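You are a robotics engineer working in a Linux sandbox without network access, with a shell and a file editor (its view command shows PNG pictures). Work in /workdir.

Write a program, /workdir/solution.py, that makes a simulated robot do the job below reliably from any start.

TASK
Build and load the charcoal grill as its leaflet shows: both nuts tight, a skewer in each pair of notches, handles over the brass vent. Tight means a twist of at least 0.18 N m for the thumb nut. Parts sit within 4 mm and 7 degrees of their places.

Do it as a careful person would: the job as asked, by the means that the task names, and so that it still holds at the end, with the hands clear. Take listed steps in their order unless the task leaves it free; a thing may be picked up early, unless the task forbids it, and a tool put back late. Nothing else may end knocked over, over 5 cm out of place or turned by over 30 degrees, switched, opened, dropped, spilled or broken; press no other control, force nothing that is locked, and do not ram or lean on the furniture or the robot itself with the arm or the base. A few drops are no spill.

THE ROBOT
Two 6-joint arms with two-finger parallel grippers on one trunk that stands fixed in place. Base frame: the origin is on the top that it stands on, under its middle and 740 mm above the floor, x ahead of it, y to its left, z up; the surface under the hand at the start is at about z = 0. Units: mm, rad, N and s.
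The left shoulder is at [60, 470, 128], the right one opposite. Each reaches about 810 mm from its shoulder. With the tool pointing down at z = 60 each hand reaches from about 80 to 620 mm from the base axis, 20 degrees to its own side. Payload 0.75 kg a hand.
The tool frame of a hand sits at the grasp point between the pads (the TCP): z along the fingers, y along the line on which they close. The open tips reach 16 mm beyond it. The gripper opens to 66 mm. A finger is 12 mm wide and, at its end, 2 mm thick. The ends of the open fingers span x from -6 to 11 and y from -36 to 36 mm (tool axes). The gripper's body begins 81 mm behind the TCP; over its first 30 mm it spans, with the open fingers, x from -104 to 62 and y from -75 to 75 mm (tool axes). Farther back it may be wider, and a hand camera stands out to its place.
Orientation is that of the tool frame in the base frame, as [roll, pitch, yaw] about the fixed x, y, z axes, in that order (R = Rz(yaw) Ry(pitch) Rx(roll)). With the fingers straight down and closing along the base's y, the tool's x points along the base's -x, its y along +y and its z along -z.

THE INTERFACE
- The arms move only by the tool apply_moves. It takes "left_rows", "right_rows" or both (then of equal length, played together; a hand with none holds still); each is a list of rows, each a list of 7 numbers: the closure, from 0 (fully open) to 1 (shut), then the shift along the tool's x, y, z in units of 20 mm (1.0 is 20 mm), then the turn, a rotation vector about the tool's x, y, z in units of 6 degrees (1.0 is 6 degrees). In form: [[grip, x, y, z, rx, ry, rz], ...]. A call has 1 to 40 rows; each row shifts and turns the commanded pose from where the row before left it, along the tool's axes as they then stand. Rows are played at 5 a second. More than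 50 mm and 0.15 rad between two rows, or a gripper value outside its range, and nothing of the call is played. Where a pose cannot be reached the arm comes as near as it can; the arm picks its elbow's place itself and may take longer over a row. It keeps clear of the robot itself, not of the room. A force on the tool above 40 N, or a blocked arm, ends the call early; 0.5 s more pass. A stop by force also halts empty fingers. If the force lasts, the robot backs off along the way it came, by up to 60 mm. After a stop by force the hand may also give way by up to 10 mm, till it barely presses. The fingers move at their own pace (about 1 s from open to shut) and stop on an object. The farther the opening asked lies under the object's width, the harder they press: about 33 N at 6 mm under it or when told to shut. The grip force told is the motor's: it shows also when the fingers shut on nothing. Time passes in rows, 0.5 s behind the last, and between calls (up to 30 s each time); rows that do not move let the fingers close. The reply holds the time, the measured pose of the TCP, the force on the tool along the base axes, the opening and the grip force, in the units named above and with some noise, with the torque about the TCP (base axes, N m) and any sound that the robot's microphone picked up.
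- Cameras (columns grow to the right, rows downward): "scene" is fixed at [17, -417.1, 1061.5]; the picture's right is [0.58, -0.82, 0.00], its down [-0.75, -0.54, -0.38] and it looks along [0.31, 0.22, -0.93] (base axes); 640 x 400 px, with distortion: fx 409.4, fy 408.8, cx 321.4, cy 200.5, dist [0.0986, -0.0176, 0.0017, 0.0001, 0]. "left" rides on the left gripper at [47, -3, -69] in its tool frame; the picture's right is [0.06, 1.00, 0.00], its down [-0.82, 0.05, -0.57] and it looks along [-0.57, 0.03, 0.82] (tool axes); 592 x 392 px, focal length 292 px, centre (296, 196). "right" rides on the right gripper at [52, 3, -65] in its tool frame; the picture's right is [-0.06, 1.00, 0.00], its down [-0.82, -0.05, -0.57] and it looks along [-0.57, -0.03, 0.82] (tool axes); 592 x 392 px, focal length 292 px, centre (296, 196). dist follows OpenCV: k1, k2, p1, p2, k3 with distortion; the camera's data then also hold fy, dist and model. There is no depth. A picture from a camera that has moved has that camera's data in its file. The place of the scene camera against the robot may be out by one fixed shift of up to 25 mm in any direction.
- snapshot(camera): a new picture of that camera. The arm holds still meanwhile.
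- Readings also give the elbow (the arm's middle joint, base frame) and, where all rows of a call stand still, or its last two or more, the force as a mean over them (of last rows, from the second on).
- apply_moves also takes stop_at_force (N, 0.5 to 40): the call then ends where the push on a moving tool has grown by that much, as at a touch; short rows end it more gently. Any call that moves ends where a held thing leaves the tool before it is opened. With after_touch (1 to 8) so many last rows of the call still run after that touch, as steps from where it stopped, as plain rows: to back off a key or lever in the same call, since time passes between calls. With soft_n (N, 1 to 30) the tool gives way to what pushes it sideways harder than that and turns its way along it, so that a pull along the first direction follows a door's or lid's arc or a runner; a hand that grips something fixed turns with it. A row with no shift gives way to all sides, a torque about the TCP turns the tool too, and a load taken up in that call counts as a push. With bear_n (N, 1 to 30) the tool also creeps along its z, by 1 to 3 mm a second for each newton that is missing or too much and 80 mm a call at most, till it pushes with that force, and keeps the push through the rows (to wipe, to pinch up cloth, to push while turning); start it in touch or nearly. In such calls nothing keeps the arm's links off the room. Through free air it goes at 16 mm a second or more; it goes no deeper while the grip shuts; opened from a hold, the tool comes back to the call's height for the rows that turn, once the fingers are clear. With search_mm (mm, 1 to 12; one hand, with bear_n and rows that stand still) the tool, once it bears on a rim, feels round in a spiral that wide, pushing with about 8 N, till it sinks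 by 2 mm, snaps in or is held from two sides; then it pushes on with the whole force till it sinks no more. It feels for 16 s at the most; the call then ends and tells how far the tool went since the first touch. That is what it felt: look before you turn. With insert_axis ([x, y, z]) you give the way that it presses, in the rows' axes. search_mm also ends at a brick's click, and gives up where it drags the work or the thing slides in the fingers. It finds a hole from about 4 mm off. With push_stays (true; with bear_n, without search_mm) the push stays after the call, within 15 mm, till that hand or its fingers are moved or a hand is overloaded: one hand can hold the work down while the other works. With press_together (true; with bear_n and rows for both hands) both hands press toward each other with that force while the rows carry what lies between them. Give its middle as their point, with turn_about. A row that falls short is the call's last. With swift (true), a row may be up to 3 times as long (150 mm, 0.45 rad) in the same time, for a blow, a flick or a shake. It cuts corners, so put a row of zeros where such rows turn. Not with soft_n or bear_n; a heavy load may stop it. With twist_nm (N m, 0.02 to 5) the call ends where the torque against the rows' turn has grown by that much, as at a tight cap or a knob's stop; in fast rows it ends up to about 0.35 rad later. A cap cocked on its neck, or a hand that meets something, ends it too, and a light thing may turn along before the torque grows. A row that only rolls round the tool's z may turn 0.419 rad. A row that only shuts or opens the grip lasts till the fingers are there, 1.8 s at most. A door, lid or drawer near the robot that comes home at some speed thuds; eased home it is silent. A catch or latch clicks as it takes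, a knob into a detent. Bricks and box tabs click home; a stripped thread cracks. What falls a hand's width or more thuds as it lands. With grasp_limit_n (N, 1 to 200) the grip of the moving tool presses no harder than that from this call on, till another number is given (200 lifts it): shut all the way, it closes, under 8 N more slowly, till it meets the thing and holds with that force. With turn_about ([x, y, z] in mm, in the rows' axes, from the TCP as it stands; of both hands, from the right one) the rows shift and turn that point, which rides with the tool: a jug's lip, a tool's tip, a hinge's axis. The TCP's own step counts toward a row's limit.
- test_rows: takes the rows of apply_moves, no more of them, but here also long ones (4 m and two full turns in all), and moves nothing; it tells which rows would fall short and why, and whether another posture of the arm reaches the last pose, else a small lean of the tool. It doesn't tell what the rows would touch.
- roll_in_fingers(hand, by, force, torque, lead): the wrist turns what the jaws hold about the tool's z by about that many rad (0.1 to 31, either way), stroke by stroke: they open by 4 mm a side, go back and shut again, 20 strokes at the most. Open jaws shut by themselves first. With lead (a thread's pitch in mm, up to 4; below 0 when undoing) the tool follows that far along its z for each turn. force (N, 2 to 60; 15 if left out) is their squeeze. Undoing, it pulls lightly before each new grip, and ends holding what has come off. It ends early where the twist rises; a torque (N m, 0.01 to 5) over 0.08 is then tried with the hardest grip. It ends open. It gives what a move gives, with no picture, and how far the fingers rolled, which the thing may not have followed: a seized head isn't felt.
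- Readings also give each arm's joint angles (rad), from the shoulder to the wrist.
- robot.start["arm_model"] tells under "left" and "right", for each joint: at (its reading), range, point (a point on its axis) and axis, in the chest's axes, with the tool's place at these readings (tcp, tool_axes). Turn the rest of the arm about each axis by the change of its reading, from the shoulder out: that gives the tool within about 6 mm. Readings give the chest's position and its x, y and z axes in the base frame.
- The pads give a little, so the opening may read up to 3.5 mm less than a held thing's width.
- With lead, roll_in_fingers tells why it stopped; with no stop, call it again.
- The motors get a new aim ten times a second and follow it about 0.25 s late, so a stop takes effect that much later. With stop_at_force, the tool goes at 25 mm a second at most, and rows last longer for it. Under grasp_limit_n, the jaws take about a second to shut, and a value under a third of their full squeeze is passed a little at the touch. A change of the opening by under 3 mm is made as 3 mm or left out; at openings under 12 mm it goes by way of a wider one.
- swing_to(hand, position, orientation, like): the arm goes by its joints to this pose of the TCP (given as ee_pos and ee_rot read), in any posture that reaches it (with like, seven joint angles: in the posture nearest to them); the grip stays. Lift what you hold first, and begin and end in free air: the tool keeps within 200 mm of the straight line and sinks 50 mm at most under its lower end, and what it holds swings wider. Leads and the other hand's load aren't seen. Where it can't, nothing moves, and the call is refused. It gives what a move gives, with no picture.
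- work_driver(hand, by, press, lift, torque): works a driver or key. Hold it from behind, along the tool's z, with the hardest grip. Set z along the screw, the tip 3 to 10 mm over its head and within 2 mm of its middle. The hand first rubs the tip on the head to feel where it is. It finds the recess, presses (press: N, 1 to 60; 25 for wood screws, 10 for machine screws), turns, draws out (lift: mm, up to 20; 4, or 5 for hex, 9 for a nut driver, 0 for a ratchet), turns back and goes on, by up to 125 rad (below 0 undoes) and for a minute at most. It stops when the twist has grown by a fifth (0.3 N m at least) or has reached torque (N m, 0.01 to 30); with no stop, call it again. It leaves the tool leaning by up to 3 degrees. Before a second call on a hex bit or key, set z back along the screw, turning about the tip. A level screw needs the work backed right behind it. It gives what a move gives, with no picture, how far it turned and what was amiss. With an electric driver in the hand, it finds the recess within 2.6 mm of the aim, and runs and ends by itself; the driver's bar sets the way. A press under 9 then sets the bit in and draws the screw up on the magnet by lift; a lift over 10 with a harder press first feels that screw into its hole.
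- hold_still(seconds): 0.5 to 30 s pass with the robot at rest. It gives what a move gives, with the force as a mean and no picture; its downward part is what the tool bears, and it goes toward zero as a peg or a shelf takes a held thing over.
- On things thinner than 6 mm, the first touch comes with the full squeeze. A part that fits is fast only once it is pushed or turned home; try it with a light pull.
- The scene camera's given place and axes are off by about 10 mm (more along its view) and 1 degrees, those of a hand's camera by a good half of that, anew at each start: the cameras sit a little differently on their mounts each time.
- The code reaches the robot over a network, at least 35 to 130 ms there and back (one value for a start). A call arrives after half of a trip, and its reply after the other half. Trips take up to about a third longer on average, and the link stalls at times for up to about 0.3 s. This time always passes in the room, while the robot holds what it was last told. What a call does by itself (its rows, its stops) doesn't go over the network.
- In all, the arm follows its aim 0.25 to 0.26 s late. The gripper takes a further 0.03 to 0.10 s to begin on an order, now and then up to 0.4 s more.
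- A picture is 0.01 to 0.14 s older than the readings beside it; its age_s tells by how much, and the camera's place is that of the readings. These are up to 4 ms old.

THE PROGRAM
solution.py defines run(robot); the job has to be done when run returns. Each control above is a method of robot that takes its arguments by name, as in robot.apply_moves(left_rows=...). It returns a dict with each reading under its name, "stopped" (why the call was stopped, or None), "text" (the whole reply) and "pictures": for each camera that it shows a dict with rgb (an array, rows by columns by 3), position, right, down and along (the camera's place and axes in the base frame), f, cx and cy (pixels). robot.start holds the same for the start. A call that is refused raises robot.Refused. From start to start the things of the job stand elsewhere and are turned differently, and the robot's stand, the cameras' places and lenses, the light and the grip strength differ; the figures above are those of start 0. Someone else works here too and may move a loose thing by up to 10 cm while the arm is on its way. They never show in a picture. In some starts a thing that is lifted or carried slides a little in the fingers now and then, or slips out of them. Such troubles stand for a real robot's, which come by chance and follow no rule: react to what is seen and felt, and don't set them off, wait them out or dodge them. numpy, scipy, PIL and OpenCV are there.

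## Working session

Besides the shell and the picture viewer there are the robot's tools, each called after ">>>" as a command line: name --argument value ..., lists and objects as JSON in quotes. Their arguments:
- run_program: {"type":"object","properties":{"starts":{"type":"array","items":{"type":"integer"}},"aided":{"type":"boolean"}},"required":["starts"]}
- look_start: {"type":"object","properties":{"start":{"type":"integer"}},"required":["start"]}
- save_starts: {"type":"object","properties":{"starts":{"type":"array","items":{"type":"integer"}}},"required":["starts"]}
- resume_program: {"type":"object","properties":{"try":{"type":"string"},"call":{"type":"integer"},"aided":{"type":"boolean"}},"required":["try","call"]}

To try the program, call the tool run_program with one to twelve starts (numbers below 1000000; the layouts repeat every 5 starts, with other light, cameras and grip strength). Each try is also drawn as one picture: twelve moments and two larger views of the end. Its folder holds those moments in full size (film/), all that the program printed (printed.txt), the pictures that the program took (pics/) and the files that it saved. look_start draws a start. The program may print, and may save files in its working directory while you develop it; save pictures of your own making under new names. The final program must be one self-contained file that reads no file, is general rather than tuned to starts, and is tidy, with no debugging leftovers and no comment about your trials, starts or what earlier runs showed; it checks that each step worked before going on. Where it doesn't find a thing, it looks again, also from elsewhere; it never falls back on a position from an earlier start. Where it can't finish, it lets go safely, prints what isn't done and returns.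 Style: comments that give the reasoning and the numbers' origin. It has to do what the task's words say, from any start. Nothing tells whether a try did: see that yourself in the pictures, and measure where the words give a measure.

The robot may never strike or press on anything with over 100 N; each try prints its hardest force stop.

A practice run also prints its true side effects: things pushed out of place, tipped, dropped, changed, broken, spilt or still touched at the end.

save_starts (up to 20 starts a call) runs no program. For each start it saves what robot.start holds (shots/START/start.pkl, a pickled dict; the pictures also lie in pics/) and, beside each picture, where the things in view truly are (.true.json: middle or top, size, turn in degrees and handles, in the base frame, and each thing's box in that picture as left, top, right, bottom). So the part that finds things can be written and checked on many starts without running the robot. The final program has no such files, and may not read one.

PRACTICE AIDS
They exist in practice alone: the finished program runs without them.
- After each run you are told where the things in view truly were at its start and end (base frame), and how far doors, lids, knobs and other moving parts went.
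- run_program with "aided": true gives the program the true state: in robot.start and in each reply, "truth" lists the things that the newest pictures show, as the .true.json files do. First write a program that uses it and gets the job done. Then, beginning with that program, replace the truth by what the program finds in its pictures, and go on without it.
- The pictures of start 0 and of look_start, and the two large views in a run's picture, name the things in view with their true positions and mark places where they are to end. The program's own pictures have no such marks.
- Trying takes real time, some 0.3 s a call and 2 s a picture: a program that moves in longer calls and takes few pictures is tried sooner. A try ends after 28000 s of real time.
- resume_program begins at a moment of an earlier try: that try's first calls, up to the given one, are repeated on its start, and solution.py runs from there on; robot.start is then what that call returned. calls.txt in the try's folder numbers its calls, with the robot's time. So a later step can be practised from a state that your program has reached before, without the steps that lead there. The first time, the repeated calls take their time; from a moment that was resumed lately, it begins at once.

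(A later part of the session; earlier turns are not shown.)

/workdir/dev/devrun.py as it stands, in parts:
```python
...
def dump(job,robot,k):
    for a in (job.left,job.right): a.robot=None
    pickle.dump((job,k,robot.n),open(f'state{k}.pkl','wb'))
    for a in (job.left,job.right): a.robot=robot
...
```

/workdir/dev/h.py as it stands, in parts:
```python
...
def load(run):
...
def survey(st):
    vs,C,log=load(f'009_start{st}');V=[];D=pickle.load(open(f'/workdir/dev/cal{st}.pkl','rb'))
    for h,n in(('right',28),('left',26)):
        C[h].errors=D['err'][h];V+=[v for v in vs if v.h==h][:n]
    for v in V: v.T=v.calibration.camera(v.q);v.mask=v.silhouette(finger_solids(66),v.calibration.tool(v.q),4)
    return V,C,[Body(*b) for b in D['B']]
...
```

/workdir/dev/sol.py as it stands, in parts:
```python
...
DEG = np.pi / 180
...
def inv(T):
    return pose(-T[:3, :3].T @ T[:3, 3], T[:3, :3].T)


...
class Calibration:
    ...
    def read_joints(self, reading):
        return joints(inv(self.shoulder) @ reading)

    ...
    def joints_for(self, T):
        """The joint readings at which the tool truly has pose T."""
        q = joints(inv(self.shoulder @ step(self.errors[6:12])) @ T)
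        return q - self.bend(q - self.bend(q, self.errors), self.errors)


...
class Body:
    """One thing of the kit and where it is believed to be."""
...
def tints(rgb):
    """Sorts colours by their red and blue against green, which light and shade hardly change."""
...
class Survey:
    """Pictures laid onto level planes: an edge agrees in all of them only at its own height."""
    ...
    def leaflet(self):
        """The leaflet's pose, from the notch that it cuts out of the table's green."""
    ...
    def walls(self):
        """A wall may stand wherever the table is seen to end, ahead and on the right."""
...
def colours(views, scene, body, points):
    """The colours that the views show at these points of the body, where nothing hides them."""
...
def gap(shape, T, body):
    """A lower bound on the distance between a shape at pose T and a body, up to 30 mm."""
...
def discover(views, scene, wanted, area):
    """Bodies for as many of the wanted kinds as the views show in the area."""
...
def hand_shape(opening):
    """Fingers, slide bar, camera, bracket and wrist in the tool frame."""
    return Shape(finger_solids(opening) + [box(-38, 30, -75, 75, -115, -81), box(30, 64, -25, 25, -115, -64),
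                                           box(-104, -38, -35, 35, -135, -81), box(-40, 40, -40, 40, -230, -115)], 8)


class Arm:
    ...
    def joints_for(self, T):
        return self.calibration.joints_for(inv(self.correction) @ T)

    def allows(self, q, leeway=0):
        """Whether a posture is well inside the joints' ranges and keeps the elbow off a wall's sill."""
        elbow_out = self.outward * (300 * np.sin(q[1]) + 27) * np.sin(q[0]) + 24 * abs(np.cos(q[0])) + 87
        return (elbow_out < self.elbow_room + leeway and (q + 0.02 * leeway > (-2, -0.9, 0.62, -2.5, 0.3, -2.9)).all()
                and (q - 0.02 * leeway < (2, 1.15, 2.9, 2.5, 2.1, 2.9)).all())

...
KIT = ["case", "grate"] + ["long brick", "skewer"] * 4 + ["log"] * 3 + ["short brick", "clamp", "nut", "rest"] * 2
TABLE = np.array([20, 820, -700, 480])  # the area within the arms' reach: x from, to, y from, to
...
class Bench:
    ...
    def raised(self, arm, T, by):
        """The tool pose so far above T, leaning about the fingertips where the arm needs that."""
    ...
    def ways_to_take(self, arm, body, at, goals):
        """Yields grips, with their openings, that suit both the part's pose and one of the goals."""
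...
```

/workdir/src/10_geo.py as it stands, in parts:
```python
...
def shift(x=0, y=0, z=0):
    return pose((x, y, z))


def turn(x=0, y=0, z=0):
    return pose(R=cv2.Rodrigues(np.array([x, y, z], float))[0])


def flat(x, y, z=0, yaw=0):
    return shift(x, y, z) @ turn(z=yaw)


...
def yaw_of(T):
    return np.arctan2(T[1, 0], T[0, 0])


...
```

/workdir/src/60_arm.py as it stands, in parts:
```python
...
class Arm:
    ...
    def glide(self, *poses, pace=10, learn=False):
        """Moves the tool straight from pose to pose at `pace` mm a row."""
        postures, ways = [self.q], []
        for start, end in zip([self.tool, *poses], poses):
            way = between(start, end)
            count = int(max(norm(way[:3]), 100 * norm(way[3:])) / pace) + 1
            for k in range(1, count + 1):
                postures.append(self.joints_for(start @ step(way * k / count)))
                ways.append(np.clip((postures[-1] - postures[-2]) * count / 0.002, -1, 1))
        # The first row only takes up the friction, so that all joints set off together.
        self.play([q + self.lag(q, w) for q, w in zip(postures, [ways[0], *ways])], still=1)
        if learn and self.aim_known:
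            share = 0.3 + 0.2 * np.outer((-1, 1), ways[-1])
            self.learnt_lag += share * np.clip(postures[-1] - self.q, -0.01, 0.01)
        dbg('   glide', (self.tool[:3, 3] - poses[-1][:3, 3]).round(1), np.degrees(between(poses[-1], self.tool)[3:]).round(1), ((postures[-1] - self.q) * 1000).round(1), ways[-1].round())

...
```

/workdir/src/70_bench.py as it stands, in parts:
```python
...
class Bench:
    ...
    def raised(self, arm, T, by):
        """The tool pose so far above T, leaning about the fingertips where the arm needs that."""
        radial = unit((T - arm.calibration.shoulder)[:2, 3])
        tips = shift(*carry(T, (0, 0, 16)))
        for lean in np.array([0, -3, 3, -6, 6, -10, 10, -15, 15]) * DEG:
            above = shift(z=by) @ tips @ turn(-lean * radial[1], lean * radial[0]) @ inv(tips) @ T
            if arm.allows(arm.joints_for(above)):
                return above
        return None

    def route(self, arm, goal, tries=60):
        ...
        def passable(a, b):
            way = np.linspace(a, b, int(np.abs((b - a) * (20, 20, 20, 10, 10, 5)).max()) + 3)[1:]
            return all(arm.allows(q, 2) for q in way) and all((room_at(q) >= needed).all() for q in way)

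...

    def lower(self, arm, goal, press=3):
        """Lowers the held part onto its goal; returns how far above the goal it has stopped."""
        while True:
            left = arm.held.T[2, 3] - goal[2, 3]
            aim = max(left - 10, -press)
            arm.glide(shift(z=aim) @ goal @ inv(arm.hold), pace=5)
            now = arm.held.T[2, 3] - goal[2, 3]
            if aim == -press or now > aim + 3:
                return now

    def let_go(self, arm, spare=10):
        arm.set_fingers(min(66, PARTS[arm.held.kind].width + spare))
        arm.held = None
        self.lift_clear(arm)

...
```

```bash
cd /workdir && cat src/80_job.py dev/devrun.py dev/build.py dev/h.py solution.py
```

```text
# ---------------------------------------------------------------- the job

# The leaflet's steps: each part and its place in the case's frame, whose -y side has the vent.
STEPS = ([("long brick", flat(54.3 * a, 53.3 * b, FLOOR)) for b in (1, -1) for a in (1, -1)]
         + [("short brick", flat(98 * a, 0, FLOOR, np.pi / 2)) for a in (1, -1)]
         + [("grate", flat(0, 0, HEARTH))]
         + [("log", flat(x, 0, HEARTH + 8, np.pi / 2)) for x in (55, -55, 0)]
         + [("clamp", flat((STUD_X - 15.5) * a, 0, BRICK_TOP - 12, a * np.pi / 2)) for a in (1, -1)]
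         + [("nut", flat(STUD_X * a, 0, BRICK_TOP + 3)) for a in (1, -1)]
         + [("rest", flat(0, PIN_Y * b, BRICK_TOP + 3)) for b in (1, -1)]
         + [("skewer", flat(x, 0, BRICK_TOP + 6.5, np.pi / 2)) for x in NOTCHES])


class Job(Bench):
    def find_case(self, views):
        """Takes the case as the frame of the work, turned so that the brass vent is on its -y side."""
        self.case = case = next(b for b in self.loose if b.kind == "case")
        self.loose.remove(case)
        self.built.append(case)
        plate = np.array([(x, -66.5, z) for x in range(-36, 37, 6) for z in (26, 47)])
        for _ in range(4):
            if tints(colours(views, self.scene, case, plate))["brass"].sum() > 8:
                return
            case.T = case.T @ turn(z=np.pi)
            if len(colours(views, self.scene, case, plate)) < 20:
                views = views + self.look_at(self.right, carry(case.T, plate.mean(0)), -case.T[:3, 1])
        raise Trouble("the vent was not seen")

    def sight(self, arm):
        """One picture tells how the part is held and where the hand is against the case."""
        view = self.measure_hold(arm)
        before = view.T
        fit([view], self.scene, {}, landmarks=[self.case], slack=np.array([1] * 3 + [0.003] * 3))
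        tool = arm.tool
        arm.correction = view.T @ inv(before) @ arm.correction
        arm.held.T = arm.tool @ arm.hold
        dbg(' sight', (arm.tool - tool)[:3, 3], between(tool, arm.tool)[3:] / DEG, support([view], self.scene, self.case))
        dbgv(view, self.things, 'sight')

    def lead_in(self, kind, place):
        """The part's poses, in the case's frame, from above the case to just over its seat."""
        a, b = np.sign(place[:2, 3])
        over_groove = shift(z=HEARTH + 4 - FLOOR) @ place
        if kind == "long brick":
            # It comes down over the hearth and goes sideways to the wall, past its neighbour.
            inside = shift(-3 * a, -22 * b) @ over_groove
            return [shift(z=60) @ inside, inside, shift(y=-22 * b) @ over_groove, over_groove]
        if kind == "short brick":
            # It comes down askew; turning square then pushes the long bricks out to the walls.
            inside = shift(x=-40 * a) @ over_groove
            askew = inside @ turn(z=40 * DEG)
            return [shift(z=60) @ askew, askew, inside, over_groove]
        entry = {"grate": 54, "log": 46, "clamp": 12, "nut": 9, "rest": 12, "skewer": 9}[kind]
        return [shift(z=entry + up) @ place for up in (25, 8, 2.5)]

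    def install(self, kind, place):
        arm, case = self.right, self.case.T
        turns = {"clamp": [0], "skewer": [0], "nut": range(0, 360, 45)}.get(kind, [0, 180])
        goals = [case @ place @ turn(z=t * DEG) for t in turns]
        body = min((b for b in self.loose if b.kind == kind), key=lambda b: norm(b.T[:2, 3] - (60, -300)))
        if not next(self.ways_to_take(arm, body, body.T, goals), None):
            self.hand_over(body, goals)
        self.take(arm, body, goals)
        options = [turn(z=t * DEG) for t, goal in zip(turns, goals)
                   if self.fits(arm, body, goal, inv(arm.hold), arm.opening, -2)]
        spin = min(options, key=lambda S: abs(arm.joints_for(case @ place @ S @ inv(arm.hold))[5]))
        goal, (over, near, *way) = case @ place @ spin, [case @ T @ spin for T in self.lead_in(kind, place)]
        self.travel(arm, self.raised(arm, over @ inv(arm.hold), 0))
        self.measure_hold(arm)
        arm.glide(near @ inv(arm.hold), learn=True)
        self.sight(arm)
        for T in way[:-1]:
            arm.glide(T @ inv(arm.hold), pace=6)
        if len(way) > 1:
            arm.glide(way[-1] @ inv(arm.hold), pace=6)
        else:
            arm.settle(way[-1] @ inv(arm.hold))
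        if kind == "nut":
            self.screw(arm, goal)
        else:
            above = self.lower(arm, goal)
            dbg(' lowered', above, between(goal, body.T))
            if above > 4 and kind != "log":
                above = self.jiggle(arm, goal)
            self.let_go(arm, 5 if kind == "log" else 10)
        self.loose.remove(body)
        self.built.append(body)
        body.T = goal
        view = arm.look()
        view.T = arm.correction @ view.T
        fit([view], self.scene, {body: np.array([3, 3, 3, .05, .05, .05])}, slack=FIXED, stages=WIDE_SEARCH)
        dbg(' placed', kind, between(goal, body.T) * [1, 1, 1, 57, 57, 57], support([view], self.scene, body))
        dbgv(view, self.things, 'placed')
        body.T = goal

    def jiggle(self, arm, goal):
        """Rubs the part round in widening circles, bearing down lightly, till it drops into its seat."""
        for radius in (1.5, 2.5, 4):
            height = arm.held.T[2, 3] - goal[2, 3]
            arm.glide(*[shift(radius * np.cos(a), radius * np.sin(a), height - 3) @ goal @ inv(arm.hold)
                        for a in np.arange(9) * np.pi / 4])
            above = self.lower(arm, goal)
            dbg(' jiggled', radius, above)
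            if above < 4:
                return above
        raise Trouble("it does not go in")

    def screw(self, arm, goal):
        raise Trouble("no nut yet")
"""Development harness: logs, draws and saves the state before each step."""
import sys; sys.path.insert(0,'/workdir/dev')
from h import *
import traceback,copy
class Tap:
    def __init__(s,robot): s.r=robot;s.start=robot.start;s.Refused=robot.Refused;s.n=0;s.t=0;s.seen=set()
    def __getattr__(s,n):
        f=getattr(s.r,n)
        def g(**kw):
            s.n+=1;o=f(**kw);s.t=o.get('time_s',s.t);s.last=o
            ex=[l for l in o['text'].split('\n') if not l.startswith(('left','right','chest','time')) and n!='snapshot' and not(l in s.seen and 'so far' in l)]
            s.seen|=set(ex)
            if ex: sol.dbg('!!',n,ex)
            return o
        return g
def setup(robot):
    np.set_printoptions(precision=1,legacy='1.25')
    robot=Tap(robot);f=open('dbg.txt','w');os.makedirs('v',exist_ok=True)
    sol.dbg=lambda *a:print(f'{robot.n}',*a,file=f,flush=True)
    def dbgv(v,things,tag):
        cv2.imwrite(f'v/{robot.n:04d}_{tag}.jpg',draw(v,things,1.25)[...,::-1],[cv2.IMWRITE_JPEG_QUALITY,85])
        pickle.dump(dict(T=v.T,q=v.q,err=v.calibration.errors,B=[(b.kind,b.T) for b in things],n=robot.n),open(f'v/{robot.n:04d}_{tag}.pkl','wb'))
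    sol.dbgv=dbgv
    return robot
def dump(job,robot,k):
    for a in (job.left,job.right): a.robot=None
    pickle.dump((job,k,robot.n),open(f'state{k}.pkl','wb'))
    for a in (job.left,job.right): a.robot=robot
def restore(robot):
    import glob
    key=(robot.start['time_s'])
    run,k=open('/workdir/dev/resume.txt').read().split()
    job,k,robot.n=pickle.load(open(f'/workdir/runs/{run}/state{k}.pkl','rb'))
    for a in (job.left,job.right): a.robot=robot
    return job,k
def run(robot):
    robot=setup(robot);t0=time.time()
    try:
        if robot.start.get('time_s',1)>0: job,k0=restore(robot)
        else: job=Job(robot);k0=0;job.find_case(job.survey())
        for k,(kind,place) in list(enumerate(STEPS))[k0:]:
            dump(job,robot,k);sol.dbg('== STEP',k,kind,'t',robot.t,'real',round(time.time()-t0),'cpu',round(time.process_time()))
            for attempt in range(3):
                try: job.install(kind,place);break
                except Trouble as e:
                    sol.dbg('TROUBLE',e)
                    if 'moved' not in str(e): raise
    except Exception: sol.dbg(traceback.format_exc())
import glob,os,re
def build(out='/workdir/dev/sol.py'):
    s=''.join(open(f).read() for f in sorted(glob.glob('/workdir/src/[0-9]*.py')))
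    if out.endswith('sol.py'): s+='\n\ndef dbg(*a): print(*a)\ndef dbgv(*a): pass\n'
    else: s=re.sub(r'^ *dbgv?\(.*\n','',s,flags=re.M)
    if not os.path.exists(out) or open(out).read()!=s: open(out,'w').write(s)
if __name__=='__main__':
    import sys; build(*sys.argv[1:])
import os;os.environ['OMP_NUM_THREADS']=os.environ['OPENBLAS_NUM_THREADS']='1'
import sys,pickle,json,time; sys.path.insert(0,'/workdir/dev')
import build;build.build()
import sol
from sol import *
cv2.setNumThreads(1)
np.set_printoptions(precision=2,suppress=True,linewidth=200)
def reading(o,h): return pose(o[h+'_ee_pos'],Rotation.from_euler('xyz',o[h+'_ee_rot']).as_matrix())
def load(run):
    log=pickle.load(open(f'/workdir/runs/{run}/log.pkl','rb'));s=log[0][2];out=[]
    C={h:Calibration(shift(60,470 if h=='left' else -470,128),inv(reading(s,h))@View.stated_pose(s['pictures'][h])) for h in('right','left')}
    for i,(n,kw,o) in enumerate(log):
        if 'left_ee_pos' in o: last=o
        if n=='snapshot' and kw['camera']!='scene':
            h=kw['camera'];p=o['pictures'][h];p['rgb']=cv2.imread(f'/workdir/runs/{run}/'+p['rgb'])[...,::-1].copy()
            v=View(p,C[h]);v.h=h;v.i=i;v.opening=last[h+'_opening'];out.append(v)
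    return out,C,log
NAMES={'grill case':'case','long firebrick':'long brick','short firebrick':'short brick','fire grate':'grate','charcoal log':'log','brick clamp':'clamp','skewer rest':'rest','tuna skewer':'skewer'}
def tobody(t):
    k=NAMES[t['name']];T=flat(*t['centre'][:2],t['foot_top_z'][0],(t['yaw']+(90 if k in('log','clamp','skewer') else 0))*DEG)
    return Body(k,T@shift(15) if k=='skewer' else T)
def truth(st):
    D={}
    for s in range(st%5,20,5):
        for c in('scene','left','right'):
            for t in json.load(open(f'/workdir/shots/{s}/pics/000_{c}.true.json'))['things']:
                if t['name'] in NAMES: D[(t['name'],*t['centre'])]=t
    B=[]
    for b in map(tobody,D.values()):
        if all(norm(b.T[:3,3]-o.T[:3,3])>10 for o in B):B.append(b)
    return B
def gam(rgb,g=1.3): return np.clip((rgb/255.)**(1/g)*255,0,255).astype(np.uint8)
def draw(v,scene,scale=1.5,g=1.3,only=None):
    im=gam(v.rgb,g);im[(v.mask>0)&(cv2.erode(v.mask,np.ones((3,3)))==0)]=(0,255,255)
    im=cv2.resize(im,None,fx=scale,fy=scale,interpolation=cv2.INTER_CUBIC)
    for b in only or scene:
        i=v.visible(b,scene)
        for u in (v.project(carry(b.T,b.shape.points[i]))+.5)*scale-.5: cv2.circle(im,(int(u[0]*16),int(u[1]*16)),10,(255,0,255),-1,cv2.LINE_AA,4)
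    return im
def save(im,f='/workdir/v/a.png'): cv2.imwrite(f,np.ascontiguousarray(im[...,::-1]))
def tile(ims,c=2):
    h=max(i.shape[0] for i in ims);w=max(i.shape[1] for i in ims)
    W=np.zeros((h*((len(ims)+c-1)//c),w*c,3),np.uint8)
    for k,i in enumerate(ims): W[k//c*h:k//c*h+i.shape[0],k%c*w:k%c*w+i.shape[1]]=i
    return W
def st6(d): return np.r_[d[:3],np.degrees(d[3:])]
def survey(st):
    vs,C,log=load(f'009_start{st}');V=[];D=pickle.load(open(f'/workdir/dev/cal{st}.pkl','rb'))
    for h,n in(('right',28),('left',26)):
        C[h].errors=D['err'][h];V+=[v for v in vs if v.h==h][:n]
    for v in V: v.T=v.calibration.camera(v.q);v.mask=v.silhouette(finger_solids(66),v.calibration.tool(v.q),4)
    return V,C,[Body(*b) for b in D['B']]
def ortho(V,P):
    A=[]
    for v in V:
        uv=v.project(P).astype(np.float32);im=cv2.remap(v.rgb,uv,None,cv2.INTER_LINEAR).astype(np.float16);im[~v.clear(uv)]=np.nan;A.append(im)
    return A
def ticks(im,a0,b1,s,t=50):
    im=np.ascontiguousarray(im)
    for x in np.arange(np.ceil(a0/t)*t,a0+im.shape[1]/s,t):
        cv2.putText(im,str(int(x)),(int((x-a0)*s)-8,12),0,.35,(255,255,0))
        for y in np.arange(np.floor(b1/t)*t,b1-im.shape[0]/s,-t): cv2.circle(im,(int((x-a0)*s),int((b1-y)*s)),1,(255,0,255),-1);cv2.putText(im,str(int(y)),(0,int((b1-y)*s)+4),0,.35,(255,255,0))
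    return im
def runviews(run,state=0,n=None):
    import glob
    job=pickle.load(open(f'/workdir/runs/{run}/state{state}.pkl','rb'))[0];V=[]
    for f in sorted(glob.glob(f'/workdir/runs/{run}/pics/*.png')):
        i,h=os.path.basename(f)[:-4].split('_')[:2]
        if h=='scene' or int(i)==0 or (n and not n(int(i))): continue
        p=json.load(open(f[:-3]+'json'));p['rgb']=cv2.imread(f)[...,::-1].copy()
        v=View(p,getattr(job,h).calibration);v.h=h;v.i=int(i);v.mask=v.silhouette(finger_solids(66),v.calibration.tool(v.q),4);V.append(v)
    return job,V
import sys; sys.path.insert(0,'/workdir/dev')
from devrun import run
```

```bash
cd /workdir && ls runs/ && grep -v glide runs/015_start21/dbg.txt | cut -c1-260 | tail -50; ls runs/015_start21
```

```text
003_start0
004_start0
005_start5
006_start10
006_start15
006_start5
007_start5
008_start5
009_start20
009_start21
009_start22
009_start23
009_start24
010_start20
011_start20
012_start20
013_start20
014_start21
015_start21
016_start21
183  hold long brick [ 1.2  0.1 -0.3 -0.2  0.1  0.1] 0.85 53 17.3
185  hold long brick [ 0.3 -0.1 -0.3  0.1  0.1 -0. ] 0.9 53 17.3
187  hold long brick [-0.5 -0.   0.1 -0.   0.3 -0. ] 0.9 53 17.3
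187  sight [-0.3  0.6 -0.2] [ 0.  -0.1  0. ] (0.8924129353233831, 132)
191  lowered 14.644439310813404 [ 2.   0.5 14.6  0.  -0.   0. ]
194  jiggled 1.5 -0.35227387527245213
197  placed long brick [ 0.3  0.1 -1.8  0.1  0.6  0.2] (0.934889434889435, 74)
197 == STEP 2 long brick t 492.2 real 439 cpu 68
197  spot [200.   0.] 30
201  check long brick [ 0.2  0.2  0.   0.  -0.   0. ] [('long brick', 1.0, 71), ('long brick', 0.84, 121), ('short brick', 0.69, 76)]
205  gripped long brick 17.3
207  hold long brick [ 1.3 -0.1 -0.4  0.2  0.2 -0.1] 0.97 51 17.3
209  hold long brick [ 0.4  0.1  0.4 -0.1 -0.1 -0.1] 1.0 52 17.3
211  down 0.06460679193189378
217  check long brick [-1.9  0.4  0.  -0.   0.  -0. ] [('long brick', 1.0, 70)]
221  gripped long brick 17.3
223  hold long brick [ 1.2  0.  -0.  -0.   0.2  0.2] 0.92 52 17.3
225  hold long brick [-0.7 -0.1  0.1  0.1  0.2 -0.1] 0.94 52 17.3
227  hold long brick [-0.1  0.   0.2 -0.1 -0.6  0.1] 0.94 51 17.3
227  sight [0.2 0.1 0.4] [ 0.1  0.  -0.1] (0.9119718309859155, 162)
233  lowered -0.8616185329185235 [ 0.2 -0.4 -0.9  0.   0.   0. ]
236  placed long brick [ 0.4 -0.3 -0.7  0.3  0.7  0.3] (1.0, 72)
236 == STEP 3 long brick t 559.4 real 497 cpu 69
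236  spot [200.   0.] 30
240  check long brick [ 0.4 -0.2 -0.   0.   0.   0. ] [('long brick', 1.0, 69), ('short brick', 0.56, 84), ('rest', 0.77, 240)]
244  gripped long brick 17.3
246  hold long brick [ 1.4  0.  -0.2  0.   0.4 -0. ] 0.95 53 17.3
248  hold long brick [-0.  -0.   0.   0.1 -0.4 -0.1] 0.91 52 17.3
250  down -0.21234486892822702
256  check long brick [-1.2  0.3  0.  -0.   0.   0. ] [('long brick', 1.0, 72)]
262  gripped long brick 17.3
264  hold long brick [ 0.9  0.1 -0.  -0.2 -0.2  0. ] 0.94 51 17.3
266  hold long brick [-0.2 -0.1 -0.3  0.1  0.4  0. ] 1.0 51 17.3
268  hold long brick [ 0.   0.1 -0.  -0.1 -0.2  0.1] 1.0 51 17.3
268  sight [ 0.4 -0.3  0.6] [0.1 0.  0. ] (0.9512036434612883, 87)
271  lowered 25.960943614662906 [ -4.2 -16.2  26.   -0.   -0.    0. ]
273  jiggled 1.5 22.970626552635817
275  jiggled 2.5 23.056061353588813
277  jiggled 4 22.863019760398966
277 TROUBLE it does not go in
277 Traceback (most recent call last):
  File "/workdir/dev/devrun.py", line 44, in run
    try: job.install(kind,place);break
         ~~~~~~~~~~~^^^^^^^^^^^^
  File "/workdir/dev/sol.py", line 1246, in install
    above = self.jiggle(arm, goal)
  File "/workdir/dev/sol.py", line 1268, in jiggle
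    raise Trouble("it does not go in")
sol.Trouble: it does not go in

calls.txt
dbg.txt
film
film.png
pics
printed.txt
solution.py
state0.pkl
state1.pkl
state2.pkl
state3.pkl
v
```

View /workdir/start0/pics/000_scene.png

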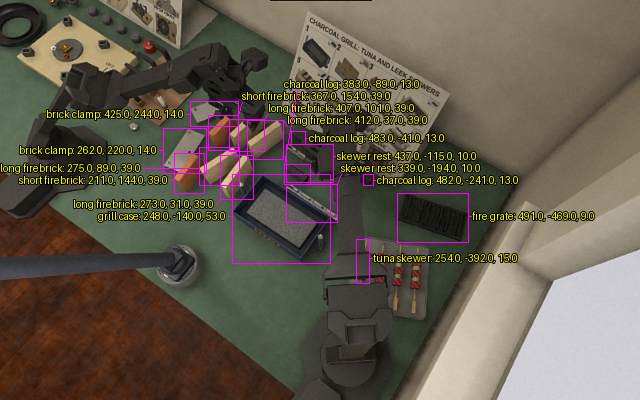

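```bash
cd /workdir && head -5 runs/015_start21/calls.txt | cut -c1-200; sed -n 234,240p runs/015_start21/calls.txt | cut -c1-200; grep -n "STEP" runs/015_start21/dbg.txt; sed -n '/^268/,/^273/p' runs/015_start21/dbg.txt | cut -c1-200;  sed -n '/^187/,/^197/p' runs/015_start21/dbg.txt | cut -c1-200
```

```text
1 0.8 s swing_to
2 4.1 s apply_moves
3 4.9 s swing_to
4 8.0 s apply_moves
5 8.1 s snapshot
234 557.5 s apply_moves
235 559.4 s apply_moves
236 559.5 s snapshot
237 563.5 s apply_moves
238 569.8 s apply_moves
239 571.5 s apply_moves
240 571.6 s snapshot
29:146 == STEP 0 long brick t 402.4 real 357 cpu 67
51:170 == STEP 1 long brick t 450.4 real 399 cpu 68
78:197 == STEP 2 long brick t 492.2 real 439 cpu 68
112:236 == STEP 3 long brick t 559.4 real 497 cpu 69
268  hold long brick [ 0.   0.1 -0.  -0.1 -0.2  0.1] 1.0 51 17.3
268  sight [ 0.4 -0.3  0.6] [0.1 0.  0. ] (0.9512036434612883, 87)
269    glide [-0.3 -1.2  0.2] [-0.2  0.  -0.1] [ 2.1  2.1 -2.2 -2.9 -3.1  5.1] [ 1.  1. -0.  1. -1.  1.]
270    glide [15.  -0.4  4.7] [ 1.3 -0.5 -0.8] [28.  -1.  17.8 13.1  3.3 37.8] [ 1. -1.  1. -1. -1.  1.]
271    glide [15.  -1.8  3.3] [ 1.5 -0.4 -1. ] [27.6  2.7  7.7 17.2 11.2 38.6] [ 1.  1.  1.  1. -1.  1.]
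271  lowered 25.960943614662906 [ -4.2 -16.2  26.   -0.   -0.    0. ]
272    glide [13.1 -2.8  2.9] [ 1.5 -0.3 -1.3] [23.8  6.6  0.8 18.4 12.8 40.5] [ 0.  1. -1.  0.  1.  0.]
273    glide [14.7 -1.2  7.1] [ 1.5 -0.4 -1. ] [25.9  5.5 17.3 17.9 -2.  37.7] [ 1.  1.  1.  1. -1.  1.]
187  hold long brick [-0.5 -0.   0.1 -0.   0.3 -0. ] 0.9 53 17.3
187  sight [-0.3  0.6 -0.2] [ 0.  -0.1  0. ] (0.8924129353233831, 132)
188    glide [ 1.1 -0.1  2. ] [ 0.1  0.  -0. ] [ 1.3  0.4  6.3  1.8 -6.1  1.4] [ 0.  0.  1.  1. -1.  0.]
189    glide [-1.   0.   1.4] [-0. -0. -0.] [-1.6  3.1 -0.1 -0.5 -2.9 -0.9] [-1.  1. -1.  1.  1. -1.]
190    glide [-0.6  0.8  1.3] [-0.1 -0.  -0. ] [-1.6 -0.3  5.  -1.2 -5.3 -0.7] [-1.  1.  1. -0. -1. -0.]
191    glide [-0.8  1.7  3.9] [-0.1 -0.1 -0. ] [ -2.3   0.8  12.1  -2.7 -12.2  -1. ] [-1.  1.  1. -1. -1. -0.]
191  lowered 14.644439310813404 [ 2.   0.5 14.6  0.  -0.   0. ]
192    glide [-1.7  0.9  1.2] [-0.5  0.3 -0. ] [ -2.9  -4.4  11.3  -2.8 -16.2  -1.5] [ 0.  1. -1. -0.  1.  0.]
193    glide [-0.4  1.7  3. ] [-0.1 -0.3 -0. ] [-1.1  0.5  9.4 -4.2 -7.8  0.7] [-0.  1.  1. -1. -1.  1.]
194    glide [-0.5  1.1  2.6] [-0.  -0.3 -0. ] [-0.6  3.2  3.9 -4.2 -3.6  1.3] [-1.  1.  1. -1. -1.  0.]
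194  jiggled 1.5 -0.35227387527245213
196    glide [ 1.1 -0.2  2.6] [-0.1  0.1 -0.2] [  2.1  -2.   12.   -0.1 -12.7   6.1] [ 0. -1. -1. -0.  1.  0.]
197  placed long brick [ 0.3  0.1 -1.8  0.1  0.6  0.2] (0.934889434889435, 74)
```

```bash
cd /workdir && python - <<'EOF'
import re
p='src/60_arm.py';s=open(p).read()
s=s.replace("""            share = 0.3 + 0.2 * np.outer((-1, 1), ways[-1])
            self.learnt_lag += share * np.clip(postures[-1] - self.q, -0.01, 0.01)
""","""            share = 0.18 + 0.1 * np.outer((-1, 1), ways[-1])
            self.learnt_lag += share * np.clip(postures[-1] - self.q, -0.008, 0.008)
            dbg('LAG', self.side, self.held and self.held.kind, self.q, ways[-1], self.calibration.read_joints(self.aim), postures[-1] - postures[-2])
""")
open(p,'w').write(s)
p='src/70_bench.py';s=open(p).read()
old=s[s.index("    def lower(self"):s.index("    def let_go(")]
new='''    def lower(self, arm, goal, press=3):
        """Lowers the held part onto its goal; returns how far above the goal it has stopped."""
        left = arm.held.T[2, 3] - goal[2, 3]
        while True:
            aim = max(left - 12, -press)
            arm.glide(shift(z=aim) @ goal @ inv(arm.hold), pace=5)
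            before, left = left, arm.held.T[2, 3] - goal[2, 3]
            if aim == -press or left > before - 6:
                return left

'''
s=s.replace(old,new);open(p,'w').write(s)
p='src/80_job.py';s=open(p).read()
s=s.replace("""            inside = shift(-3 * a, -22 * b) @ over_groove
            return [shift(z=60) @ inside, inside, shift(y=-22 * b) @ over_groove, over_groove]""",
"""            inside = shift(-4 * a, -22 * b) @ over_groove
            return [shift(z=60) @ inside, inside, shift(2.5 * a, -22 * b) @ over_groove,
                    shift(2.5 * a, -8 * b) @ over_groove, shift(0.5 * a, b) @ over_groove]""")
open(p,'w').write(s)
p='dev/devrun.py';s=open(p).read()
s=s.replace("""    sol.dbg=lambda *a:print(f'{robot.n}',*a,file=f,flush=True)
""","""    def dbg(*a):
        if a[0]=='LAG': pickle.dump(a[1:],open('lag.pkl','ab'))
        else: print(f'{robot.n}',*a,file=f,flush=True)
    sol.dbg=dbg
""")
open(p,'w').write(s)
EOF
echo "015_start21 3" > dev/resume.txt; cd dev && python -c "import h"
```

```text
(no output)
```

>>> resume_program --try "015_start21" --call 236

```text
start 21: the program ran to its end; ended at 739 s after 92 calls; force stops 0; side effects: grill end1 is still touched; picture: runs/017_start21/film.png
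truly, at the start (base frame, mm): grill case middle [286.0, -145.0, 53.0], turned -78.0 degrees; long firebrick middle [182.0, 18.0, 39.0], turned 6.0 degrees; long firebrick middle [187.0, 81.0, 39.0], turned -29.0 degrees; long firebrick middle [460.0, 85.0, 39.0], turned -5.0 degrees; long firebrick middle [365.0, 133.0, 39.0], turned 1.0 degrees; short firebrick middle [159.0, 186.0, 39.0], turned 18.0 degrees; short firebrick middle [437.0, 221.0, 39.0], turned -21.0 degrees; fire grate middle [527.0, -399.0, 9.0], turned -82.0 degrees; charcoal log middle [496.0, 6.0, 13.0], turned 5.0 degrees; charcoal log middle [504.0, -94.0, 13.0], turned 5.0 degrees; charcoal log middle [515.0, -245.0, 13.0], turned 20.0 degrees; brick clamp middle [172.0, 288.0, 14.0], turned -65.0 degrees; brick clamp middle [382.0, 326.0, 14.0], turned -87.0 degrees; skewer rest middle [401.0, -82.0, 10.0], turned -79.0 degrees; skewer rest middle [458.0, -57.0, 10.0], turned -88.0 degrees; tuna skewer middle [350.0, -379.0, 15.0], turned -85.0 degrees
truly, at the end (base frame, mm): grill case middle [286.0, -145.0, 53.0], turned -78.0 degrees; long firebrick middle [349.0, -187.0, 55.0], turned 102.0 degrees; long firebrick middle [327.0, -82.0, 55.0], turned -78.0 degrees; long firebrick middle [223.0, -104.0, 55.0], turned -78.0 degrees; long firebrick middle [245.0, -209.0, 55.0], turned 102.0 degrees; short firebrick middle [307.0, -240.0, 55.0], turned -168.0 degrees; short firebrick middle [437.0, 221.0, 39.0], turned -21.0 degrees; fire grate middle [527.0, -399.0, 9.0], turned -82.0 degrees; charcoal log middle [496.0, 6.0, 13.0], turned 5.0 degrees; charcoal log middle [504.0, -94.0, 13.0], turned 5.0 degrees; charcoal log middle [515.0, -245.0, 13.0], turned 20.0 degrees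; brick clamp middle [172.0, 288.0, 14.0], turned -65.0 degrees; brick clamp middle [382.0, 326.0, 14.0], turned -87.0 degrees; skewer rest middle [401.0, -82.0, 10.0], turned -79.0 degrees; skewer rest middle [458.0, -57.0, 10.0], turned -88.0 degrees; tuna skewer middle [350.0, -379.0, 15.0], turned -85.0 degrees
```

```bash
cd /workdir && cat > dev/log.sh <<'EOF'
#!/bin/bash
# usage: log.sh run [from] [to]  (no glide lines)
grep -v -e glide -e '^  *[~^]' -e '^    [a-z]' /workdir/runs/$1/dbg.txt | awk -v a=${2:-0} -v b=${3:-99999} '($1+0>=a && $1+0<=b) || $1+0==0' | sed -e 's/  */ /g' -e 's/\([0-9]\.[0-9][0-9]\)[0-9]*/\1/g' | cut -c1-${W:-200}
EOF
chmod +x dev/log.sh; dev/log.sh 017_start21 266; tail -32 runs/017_start21/dbg.txt | grep glide | cut -c1-70
```

```text
266 hold long brick [ 0.7 0. -0.1 -0.1 -0.3 -0.1] 0.93 52 17.3
268 hold long brick [ 0.2 -0.1 0. 0.1 0.3 0. ] 0.93 53 17.3
270 hold long brick [ 0.1 -0.1 -0.3 0.1 0.1 -0. ] 0.94 53 17.3
270 sight [0.2 0.2 0.5] [ 0. -0. -0.] (0.84, 82)
276 lowered -0.12 [ 0.7 -0.5 -0.1 0. -0. 0. ]
279 placed long brick [-0.9 -0.3 0.2 0.3 0.2 0. ] (1.0, 72)
279 == STEP 4 short brick t 642.2 real 65 cpu 2
279 spot [200. 0.] 30
283 check short brick [ 0.3 -0.2 -0. 0. 0. 0. ] [('short brick', 1.0, 70), ('clamp', 0.94, 139)]
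289 gripped short brick 17.2
291 hold short brick [ 0.5 -0. 0.2 0. -0.3 -0.1] 0.94 51 17.2
293 hold short brick [-0.5 -0. -0.6 -0.1 0.3 -0. ] 0.92 49 17.2
295 down -0.42
301 check short brick [-0.3 0.2 -0. -0. 0. -0. ] [('short brick', 1.0, 70)]
304 gripped short brick 17.2
306 hold short brick [ 0.4 0. -0.7 -0.2 -0.2 0.1] 0.93 39 17.2
308 hold short brick [-0.2 0.1 0.1 -0.2 0.2 -0.1] 0.91 40 17.2
310 hold short brick [ 0.2 -0.1 0.5 0.1 0.1 -0.1] 0.91 40 17.2
310 sight [ 0.1 0.4 -0.2] [-0. -0. -0.] (0.77, 162)
315 lowered -0.52 [-1.4 -0.3 -0.5 -0. -0. 0. ]
318 placed short brick [ 1. -0.6 1.4 0.2 -0.7 0. ] (1.0, 70)
318 == STEP 5 short brick t 718.4 real 130 cpu 3
318 spot [200. 0.] 30
322 check short brick [ 0.2 -0.2 -0. 0. 0. 0. ] [('short brick', 1.0, 70), ('clamp', 0.65, 179)]
328 gripped short brick 17.2
328 TROUBLE the left hand cannot get clear
328 Traceback (most recent call last):
 File "/workdir/dev/devrun.py", line 47, in run
 File "/workdir/dev/sol.py", line 1230, in install
 File "/workdir/dev/sol.py", line 1158, in hand_over
 File "/workdir/dev/sol.py", line 1114, in take
 File "/workdir/dev/sol.py", line 1059, in lift_clear
sol.Trouble: the left hand cannot get clear

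314    glide [ 1.2  0.5 -0.4] [ 0.1  0.  -0.2] [ 0.1 -5.1  6.8  1.  -2
315    glide [1.4 0.6 2.5] [ 0.1  0.  -0.2] [  0.2  -1.5  11.3   0.8 -
317    glide [ 0.2 -0.1  2.7] [ 0.1 -0.3 -0.3] [-1.1  5.1  3.5  2.6 -3
323    glide [ 0.3  1.9 -0.1] [0.1 0.3 0. ] [-2.8  5.8 -9.4 -2.6  8.9 
324    glide [-0.2  1.6 -0.6] [-0.1 -0.1 -0.1] [-3.2  2.  -5.1  1.2  2
325    glide [0.1 1.3 0. ] [ 0.1 -0.  -0.1] [-2.1  1.5 -2.4 -1.   0.2 
326    glide [-0.3  1.4  1. ] [-0.  -0.1  0.1] [-2.4  3.8 -2.6  0.3 -2
327    glide [ 0.1  1.1 -0.5] [-0.   0.1  0.1] [-2.   1.8 -4.8 -0.2  4
```

```bash
cd /workdir && cat > dev/mkworlds.py <<'EOF'
from h import *
W={}
for st in range(20,25):
    V,C,B=survey(st);t=Survey(V,[],TABLE);room=t.leaflet()+t.walls()
    B=[b for b in B if b.kind in KIT]
    print(st,len(B),[(b.kind,b.T[:2,3].round(),round(yaw_of(b.T)/DEG)) for b in room])
    W[st]=dict(B=[(b.kind,b.T) for b in B],room=[(b.kind,b.T) for b in room],C=C)
pickle.dump(W,open('worlds.pkl','wb'))
EOF
cd dev && python mkworlds.py; cat > t.py <<'EOF'
from h import *
job,k,n=pickle.load(open('../runs/017_start21/state5.pkl','rb'))
b=[b for b in job.loose if b.kind=='short brick'][0];arm=job.left
spot=flat(200,0,0,30*DEG+np.pi*(b.T[0,0]<0))
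grip,o=next(job.ways_to_take(arm,b,b.T,[spot]));print(grip,o)
arm.q=arm.joints_for(b.T@grip);arm.opening=17;arm.held=b;arm.hold=inv(grip)
for by in range(80,140,10):
    T=job.raised(arm,arm.tool,by)
    print(by,T is not None and [(o.kind,round(gap(s,at,o),1)) for s,at in((hand_shape(17),T),(b.shape,T@arm.hold)) for o in job.things+job.room+job.own_body if o is not b and gap(s,at,o)<30])
EOF
python t.py
```

```text
20 16 [('leaflet', array([ 526., -132.]), -3), ('wall', array([731., -75.]), -2), ('wall', array([ 371., -606.]), -91)]
21 16 [('leaflet', array([551., -92.]), 5), ('wall', array([745., -26.]), 5), ('wall', array([ 445., -568.]), -85)]
22 17 [('leaflet', array([ 536., -160.]), -2), ('wall', array([730., -83.]), -2), ('wall', array([ 364., -617.]), -92)]
23 16 [('leaflet', array([545., -96.]), 5), ('wall', array([741., -29.]), 4), ('wall', array([ 438., -571.]), -86)]
24 17 [('leaflet', array([ 539., -136.]), -2), ('wall', array([741., -75.]), -2), ('wall', array([ 369., -601.]), -92)]
[[-1.  0.  0.  2.]
 [ 0.  1.  0.  0.]
 [-0.  0. -1. 70.]
 [ 0.  0.  0.  1.]] 44
80 []
90 []
100 []
110 []
120 []
130 []
```

```bash
cd /workdir/dev && cat >> t.py <<'EOF'
print(arm.q)
D=pickle.load(open('../runs/017_start21/v/0322_check.pkl','rb'));print(D['q'])
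for by in (0,40,90): print(arm.joints_for(shift(z=by)@arm.tool))
EOF
python t.py | tail -5; grep -n "range" ../start0/pics/000_left.json | head; python -c "
import pickle;s=pickle.load(open('/workdir/shots/0/start.pkl','rb'));print([j['range'] for j in s['arm_model']['left']['joints']] if 'joints' in s['arm_model']['left'] else s['arm_model']['left'])"
```

```text
[-0.59  0.41  1.54  0.03  1.21  2.9 ]
[-0.59  0.36  1.47  0.03  1.33  2.9 ]
[-0.59  0.41  1.54  0.03  1.21  2.9 ]
[-0.59  0.37  1.47  0.03  1.32  2.9 ]
[-0.59  0.33  1.35  0.03  1.47  2.9 ]
{'at': [0.9814, 0.81978, 0.0, 0.25621, -0.00017, 2.06822, 0.97494], 'range': [[-3.05433, 3.05433], [-1.81514, 1.22173], [0.0, 0.0], [0.03491, 3.10669], [-3.05433, 3.05433], [-1.8326, 2.19911], [-3.05433, 3.05433]], 'point': [[60.0, 470.0, -48.0], [60.0, 470.0, 0.0], [60.0, 470.0, 0.0], [204.5, 253.9, 161.2], [302.3, 107.6, 256.2], [351.2, 34.4, 303.7], [351.1, 34.7, 198.9]], 'axis': [[0.0, 0.0, -1.0], [0.8313, 0.5559, 0.0], [0.0, 0.0, 0.0], [0.8313, 0.5559, 0.0], [-0.4892, 0.7316, -0.4748], [0.8312, 0.5559, 0.0001], [0.0014, -0.0024, 1.0]], 'slides': [False, False, False, False, False, False, False], 'tcp': [351.0, 34.9, 103.9], 'tool_axes': [[-1.0, 0.0056, 0.0006], [0.0056, 1.0, 0.0024], [-0.0006, 0.0024, -1.0]]}
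```

```bash
cd /workdir && python - <<'EOF'
p='src/70_bench.py';s=open(p).read()
s=s.replace("""        for lean in np.array([0, -3, 3, -6, 6, -10, 10, -15, 15]) * DEG:""","""        for leeway, lean in itertools.product((0, 2), np.array([0, -3, 3, -6, 6, -10, 10, -15, 15]) * DEG):""")
s=s.replace("""            if arm.allows(arm.joints_for(above)):
                return above""","""            if arm.allows(arm.joints_for(above), leeway):
                return above""")
s=s.replace("arm.allows(q, 2) for q in way","arm.allows(q, 3) for q in way")
open(p,'w').write(s)
EOF
cat > dev/mkworlds.py <<'EOF'
from h import *
sol.dbg=lambda *a:0
W={}
own=[Body("mast", np.eye(4)), *[Body("arm stand", shift(60, y)) for y in (-470, 470)]]
for st in range(20,25):
    V,C,B=survey(st);t=Survey(V,[],TABLE);room=t.leaflet()+t.walls()
    B=discover(V,room+own,KIT,TABLE)
    for b in B:
        b.T=flat(*b.T[:2, 3], b.T[2, 3] * (b.kind == "skewer"), yaw_of(b.T))
    case=B[0];plate = np.array([(x, -66.5, z) for x in range(-36, 37, 6) for z in (26, 47)])
    n=[]
    for _ in range(2):
        n.append(tints(colours(V,B,case,plate))['brass'].sum());case.T=case.T@turn(z=np.pi)
    if n[1]>n[0]: case.T=case.T@turn(z=np.pi)
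    for b in B:
        if b.kind=='clamp':
            here, opposite = (colours(V, B, b, [(0, y, 15)]) for y in (-15.5, 15.5))
            if here.mean() > opposite.mean(): b.T = b.T @ turn(z=np.pi)
    print(st,len(B),n,round(yaw_of(case.T)/DEG))
    W[st]=dict(B=[(b.kind,b.T) for b in B],room=[(b.kind,b.T) for b in room],C=C)
pickle.dump(W,open('worlds.pkl','wb'))
EOF
cd dev && python -c "import h"; (python mkworlds.py > /tmp/mk.txt 2>&1 &) ; echo "017_start21 5" > resume.txt
```

```text
(no output)
```

>>> resume_program --try "017_start21" --call 318

```text
start 21: the program ran to its end; ended at 843 s after 68 calls; force stops 0; side effects: none; picture: runs/018_start21/film.png
truly, at the start (base frame, mm): grill case middle [286.0, -145.0, 53.0], turned -78.0 degrees; long firebrick middle [182.0, 18.0, 39.0], turned 6.0 degrees; long firebrick middle [187.0, 81.0, 39.0], turned -29.0 degrees; long firebrick middle [460.0, 85.0, 39.0], turned -5.0 degrees; long firebrick middle [365.0, 133.0, 39.0], turned 1.0 degrees; short firebrick middle [159.0, 186.0, 39.0], turned 18.0 degrees; short firebrick middle [437.0, 221.0, 39.0], turned -21.0 degrees; fire grate middle [527.0, -399.0, 9.0], turned -82.0 degrees; charcoal log middle [496.0, 6.0, 13.0], turned 5.0 degrees; charcoal log middle [504.0, -94.0, 13.0], turned 5.0 degrees; charcoal log middle [515.0, -245.0, 13.0], turned 20.0 degrees; brick clamp middle [172.0, 288.0, 14.0], turned -65.0 degrees; brick clamp middle [382.0, 326.0, 14.0], turned -87.0 degrees; skewer rest middle [401.0, -82.0, 10.0], turned -79.0 degrees; skewer rest middle [458.0, -57.0, 10.0], turned -88.0 degrees; tuna skewer middle [350.0, -379.0, 15.0], turned -85.0 degrees
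truly, at the end (base frame, mm): grill case middle [286.0, -145.0, 53.0], turned -78.0 degrees; long firebrick middle [349.0, -187.0, 55.0], turned 102.0 degrees; long firebrick middle [327.0, -82.0, 55.0], turned -78.0 degrees; long firebrick middle [223.0, -104.0, 55.0], turned -78.0 degrees; long firebrick middle [245.0, -209.0, 55.0], turned 102.0 degrees; short firebrick middle [307.0, -240.0, 55.0], turned -168.0 degrees; short firebrick middle [267.0, -50.0, 55.0], turned -168.0 degrees; fire grate middle [287.0, -145.0, 49.0], turned -78.0 degrees; charcoal log middle [496.0, 6.0, 13.0], turned 5.0 degrees; charcoal log middle [504.0, -94.0, 13.0], turned 5.0 degrees; charcoal log middle [515.0, -245.0, 13.0], turned 20.0 degrees; brick clamp middle [172.0, 288.0, 14.0], turned -65.0 degrees; brick clamp middle [382.0, 326.0, 14.0], turned -87.0 degrees; skewer rest middle [401.0, -82.0, 10.0], turned -79.0 degrees; skewer rest middle [458.0, -57.0, 10.0], turned -88.0 degrees; tuna skewer middle [350.0, -379.0, 15.0], turned -85.0 degrees
```

```bash
cd /workdir && cat /tmp/mk.txt; dev/log.sh 018_start21 | grep -v " hold long\| hold short"
```

```text
20 21 [np.int64(0), np.int64(23)] -90
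21 21 [np.int64(0), np.int64(40)] -78
22 21 [np.int64(0), np.int64(40)] -97
23 21 [np.int64(0), np.int64(13)] -72
24 20 [np.int64(0), np.int64(62)] -98
318 == STEP 5 short brick t 0 real 0 cpu 0
318 spot [200. 0.] 30
322 check short brick [ 0.1 -0.2 0. 0. 0. 0. ] [('short brick', 1.0, 63), ('clamp', 0.59, 176)]
328 gripped short brick 17.2
334 down -0.12
340 check short brick [-0.9 0.4 -0. 0. -0. -0. ] [('short brick', 1.0, 70)]
345 gripped short brick 17.2
351 sight [-0.1 0.1 -0.1] [-0. -0. 0.] (0.82, 121)
356 lowered -1.30 [ 1.2 -0.1 -1.3 0. -0. 0. ]
359 placed short brick [ 0.2 -0.5 -1.7 0.3 -0.2 0.2] (1.0, 70)
359 == STEP 6 grate t 799.8 real 75 cpu 2
362 check grate [ 0.5 0.5 -0. -0. 0. -0. ] [('grate', 0.76, 801)]
368 gripped grate 37.7
370 hold grate [-0.4 0.2 0.7 0. -0. -0.1] 0.75 531 37.7
372 hold grate [ 0.2 0.1 0.5 -0.2 0. 0.1] 0.81 530 37.7
374 hold grate [-0.3 0. -0.5 0.2 0. 0.1] 0.78 530 37.7
374 sight [-0.1 0.4 0.2] [-0.1 -0. 0. ] (0.78, 32)
383 lowered -0.66 [ 0.3 -0.5 -0.7 0. 0. -0. ]
386 placed grate [ 0. -0.8 -1.3 -0.4 0. -0. ] (0.86, 473)
386 == STEP 7 log t 842.2 real 116 cpu 3
386 TROUBLE there is no room to hand the log over
386 Traceback (most recent call last):
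 File "/workdir/dev/devrun.py", line 47, in run
 File "/workdir/dev/sol.py", line 1230, in install
 File "/workdir/dev/sol.py", line 1155, in hand_over
sol.Trouble: there is no room to hand the log over
```

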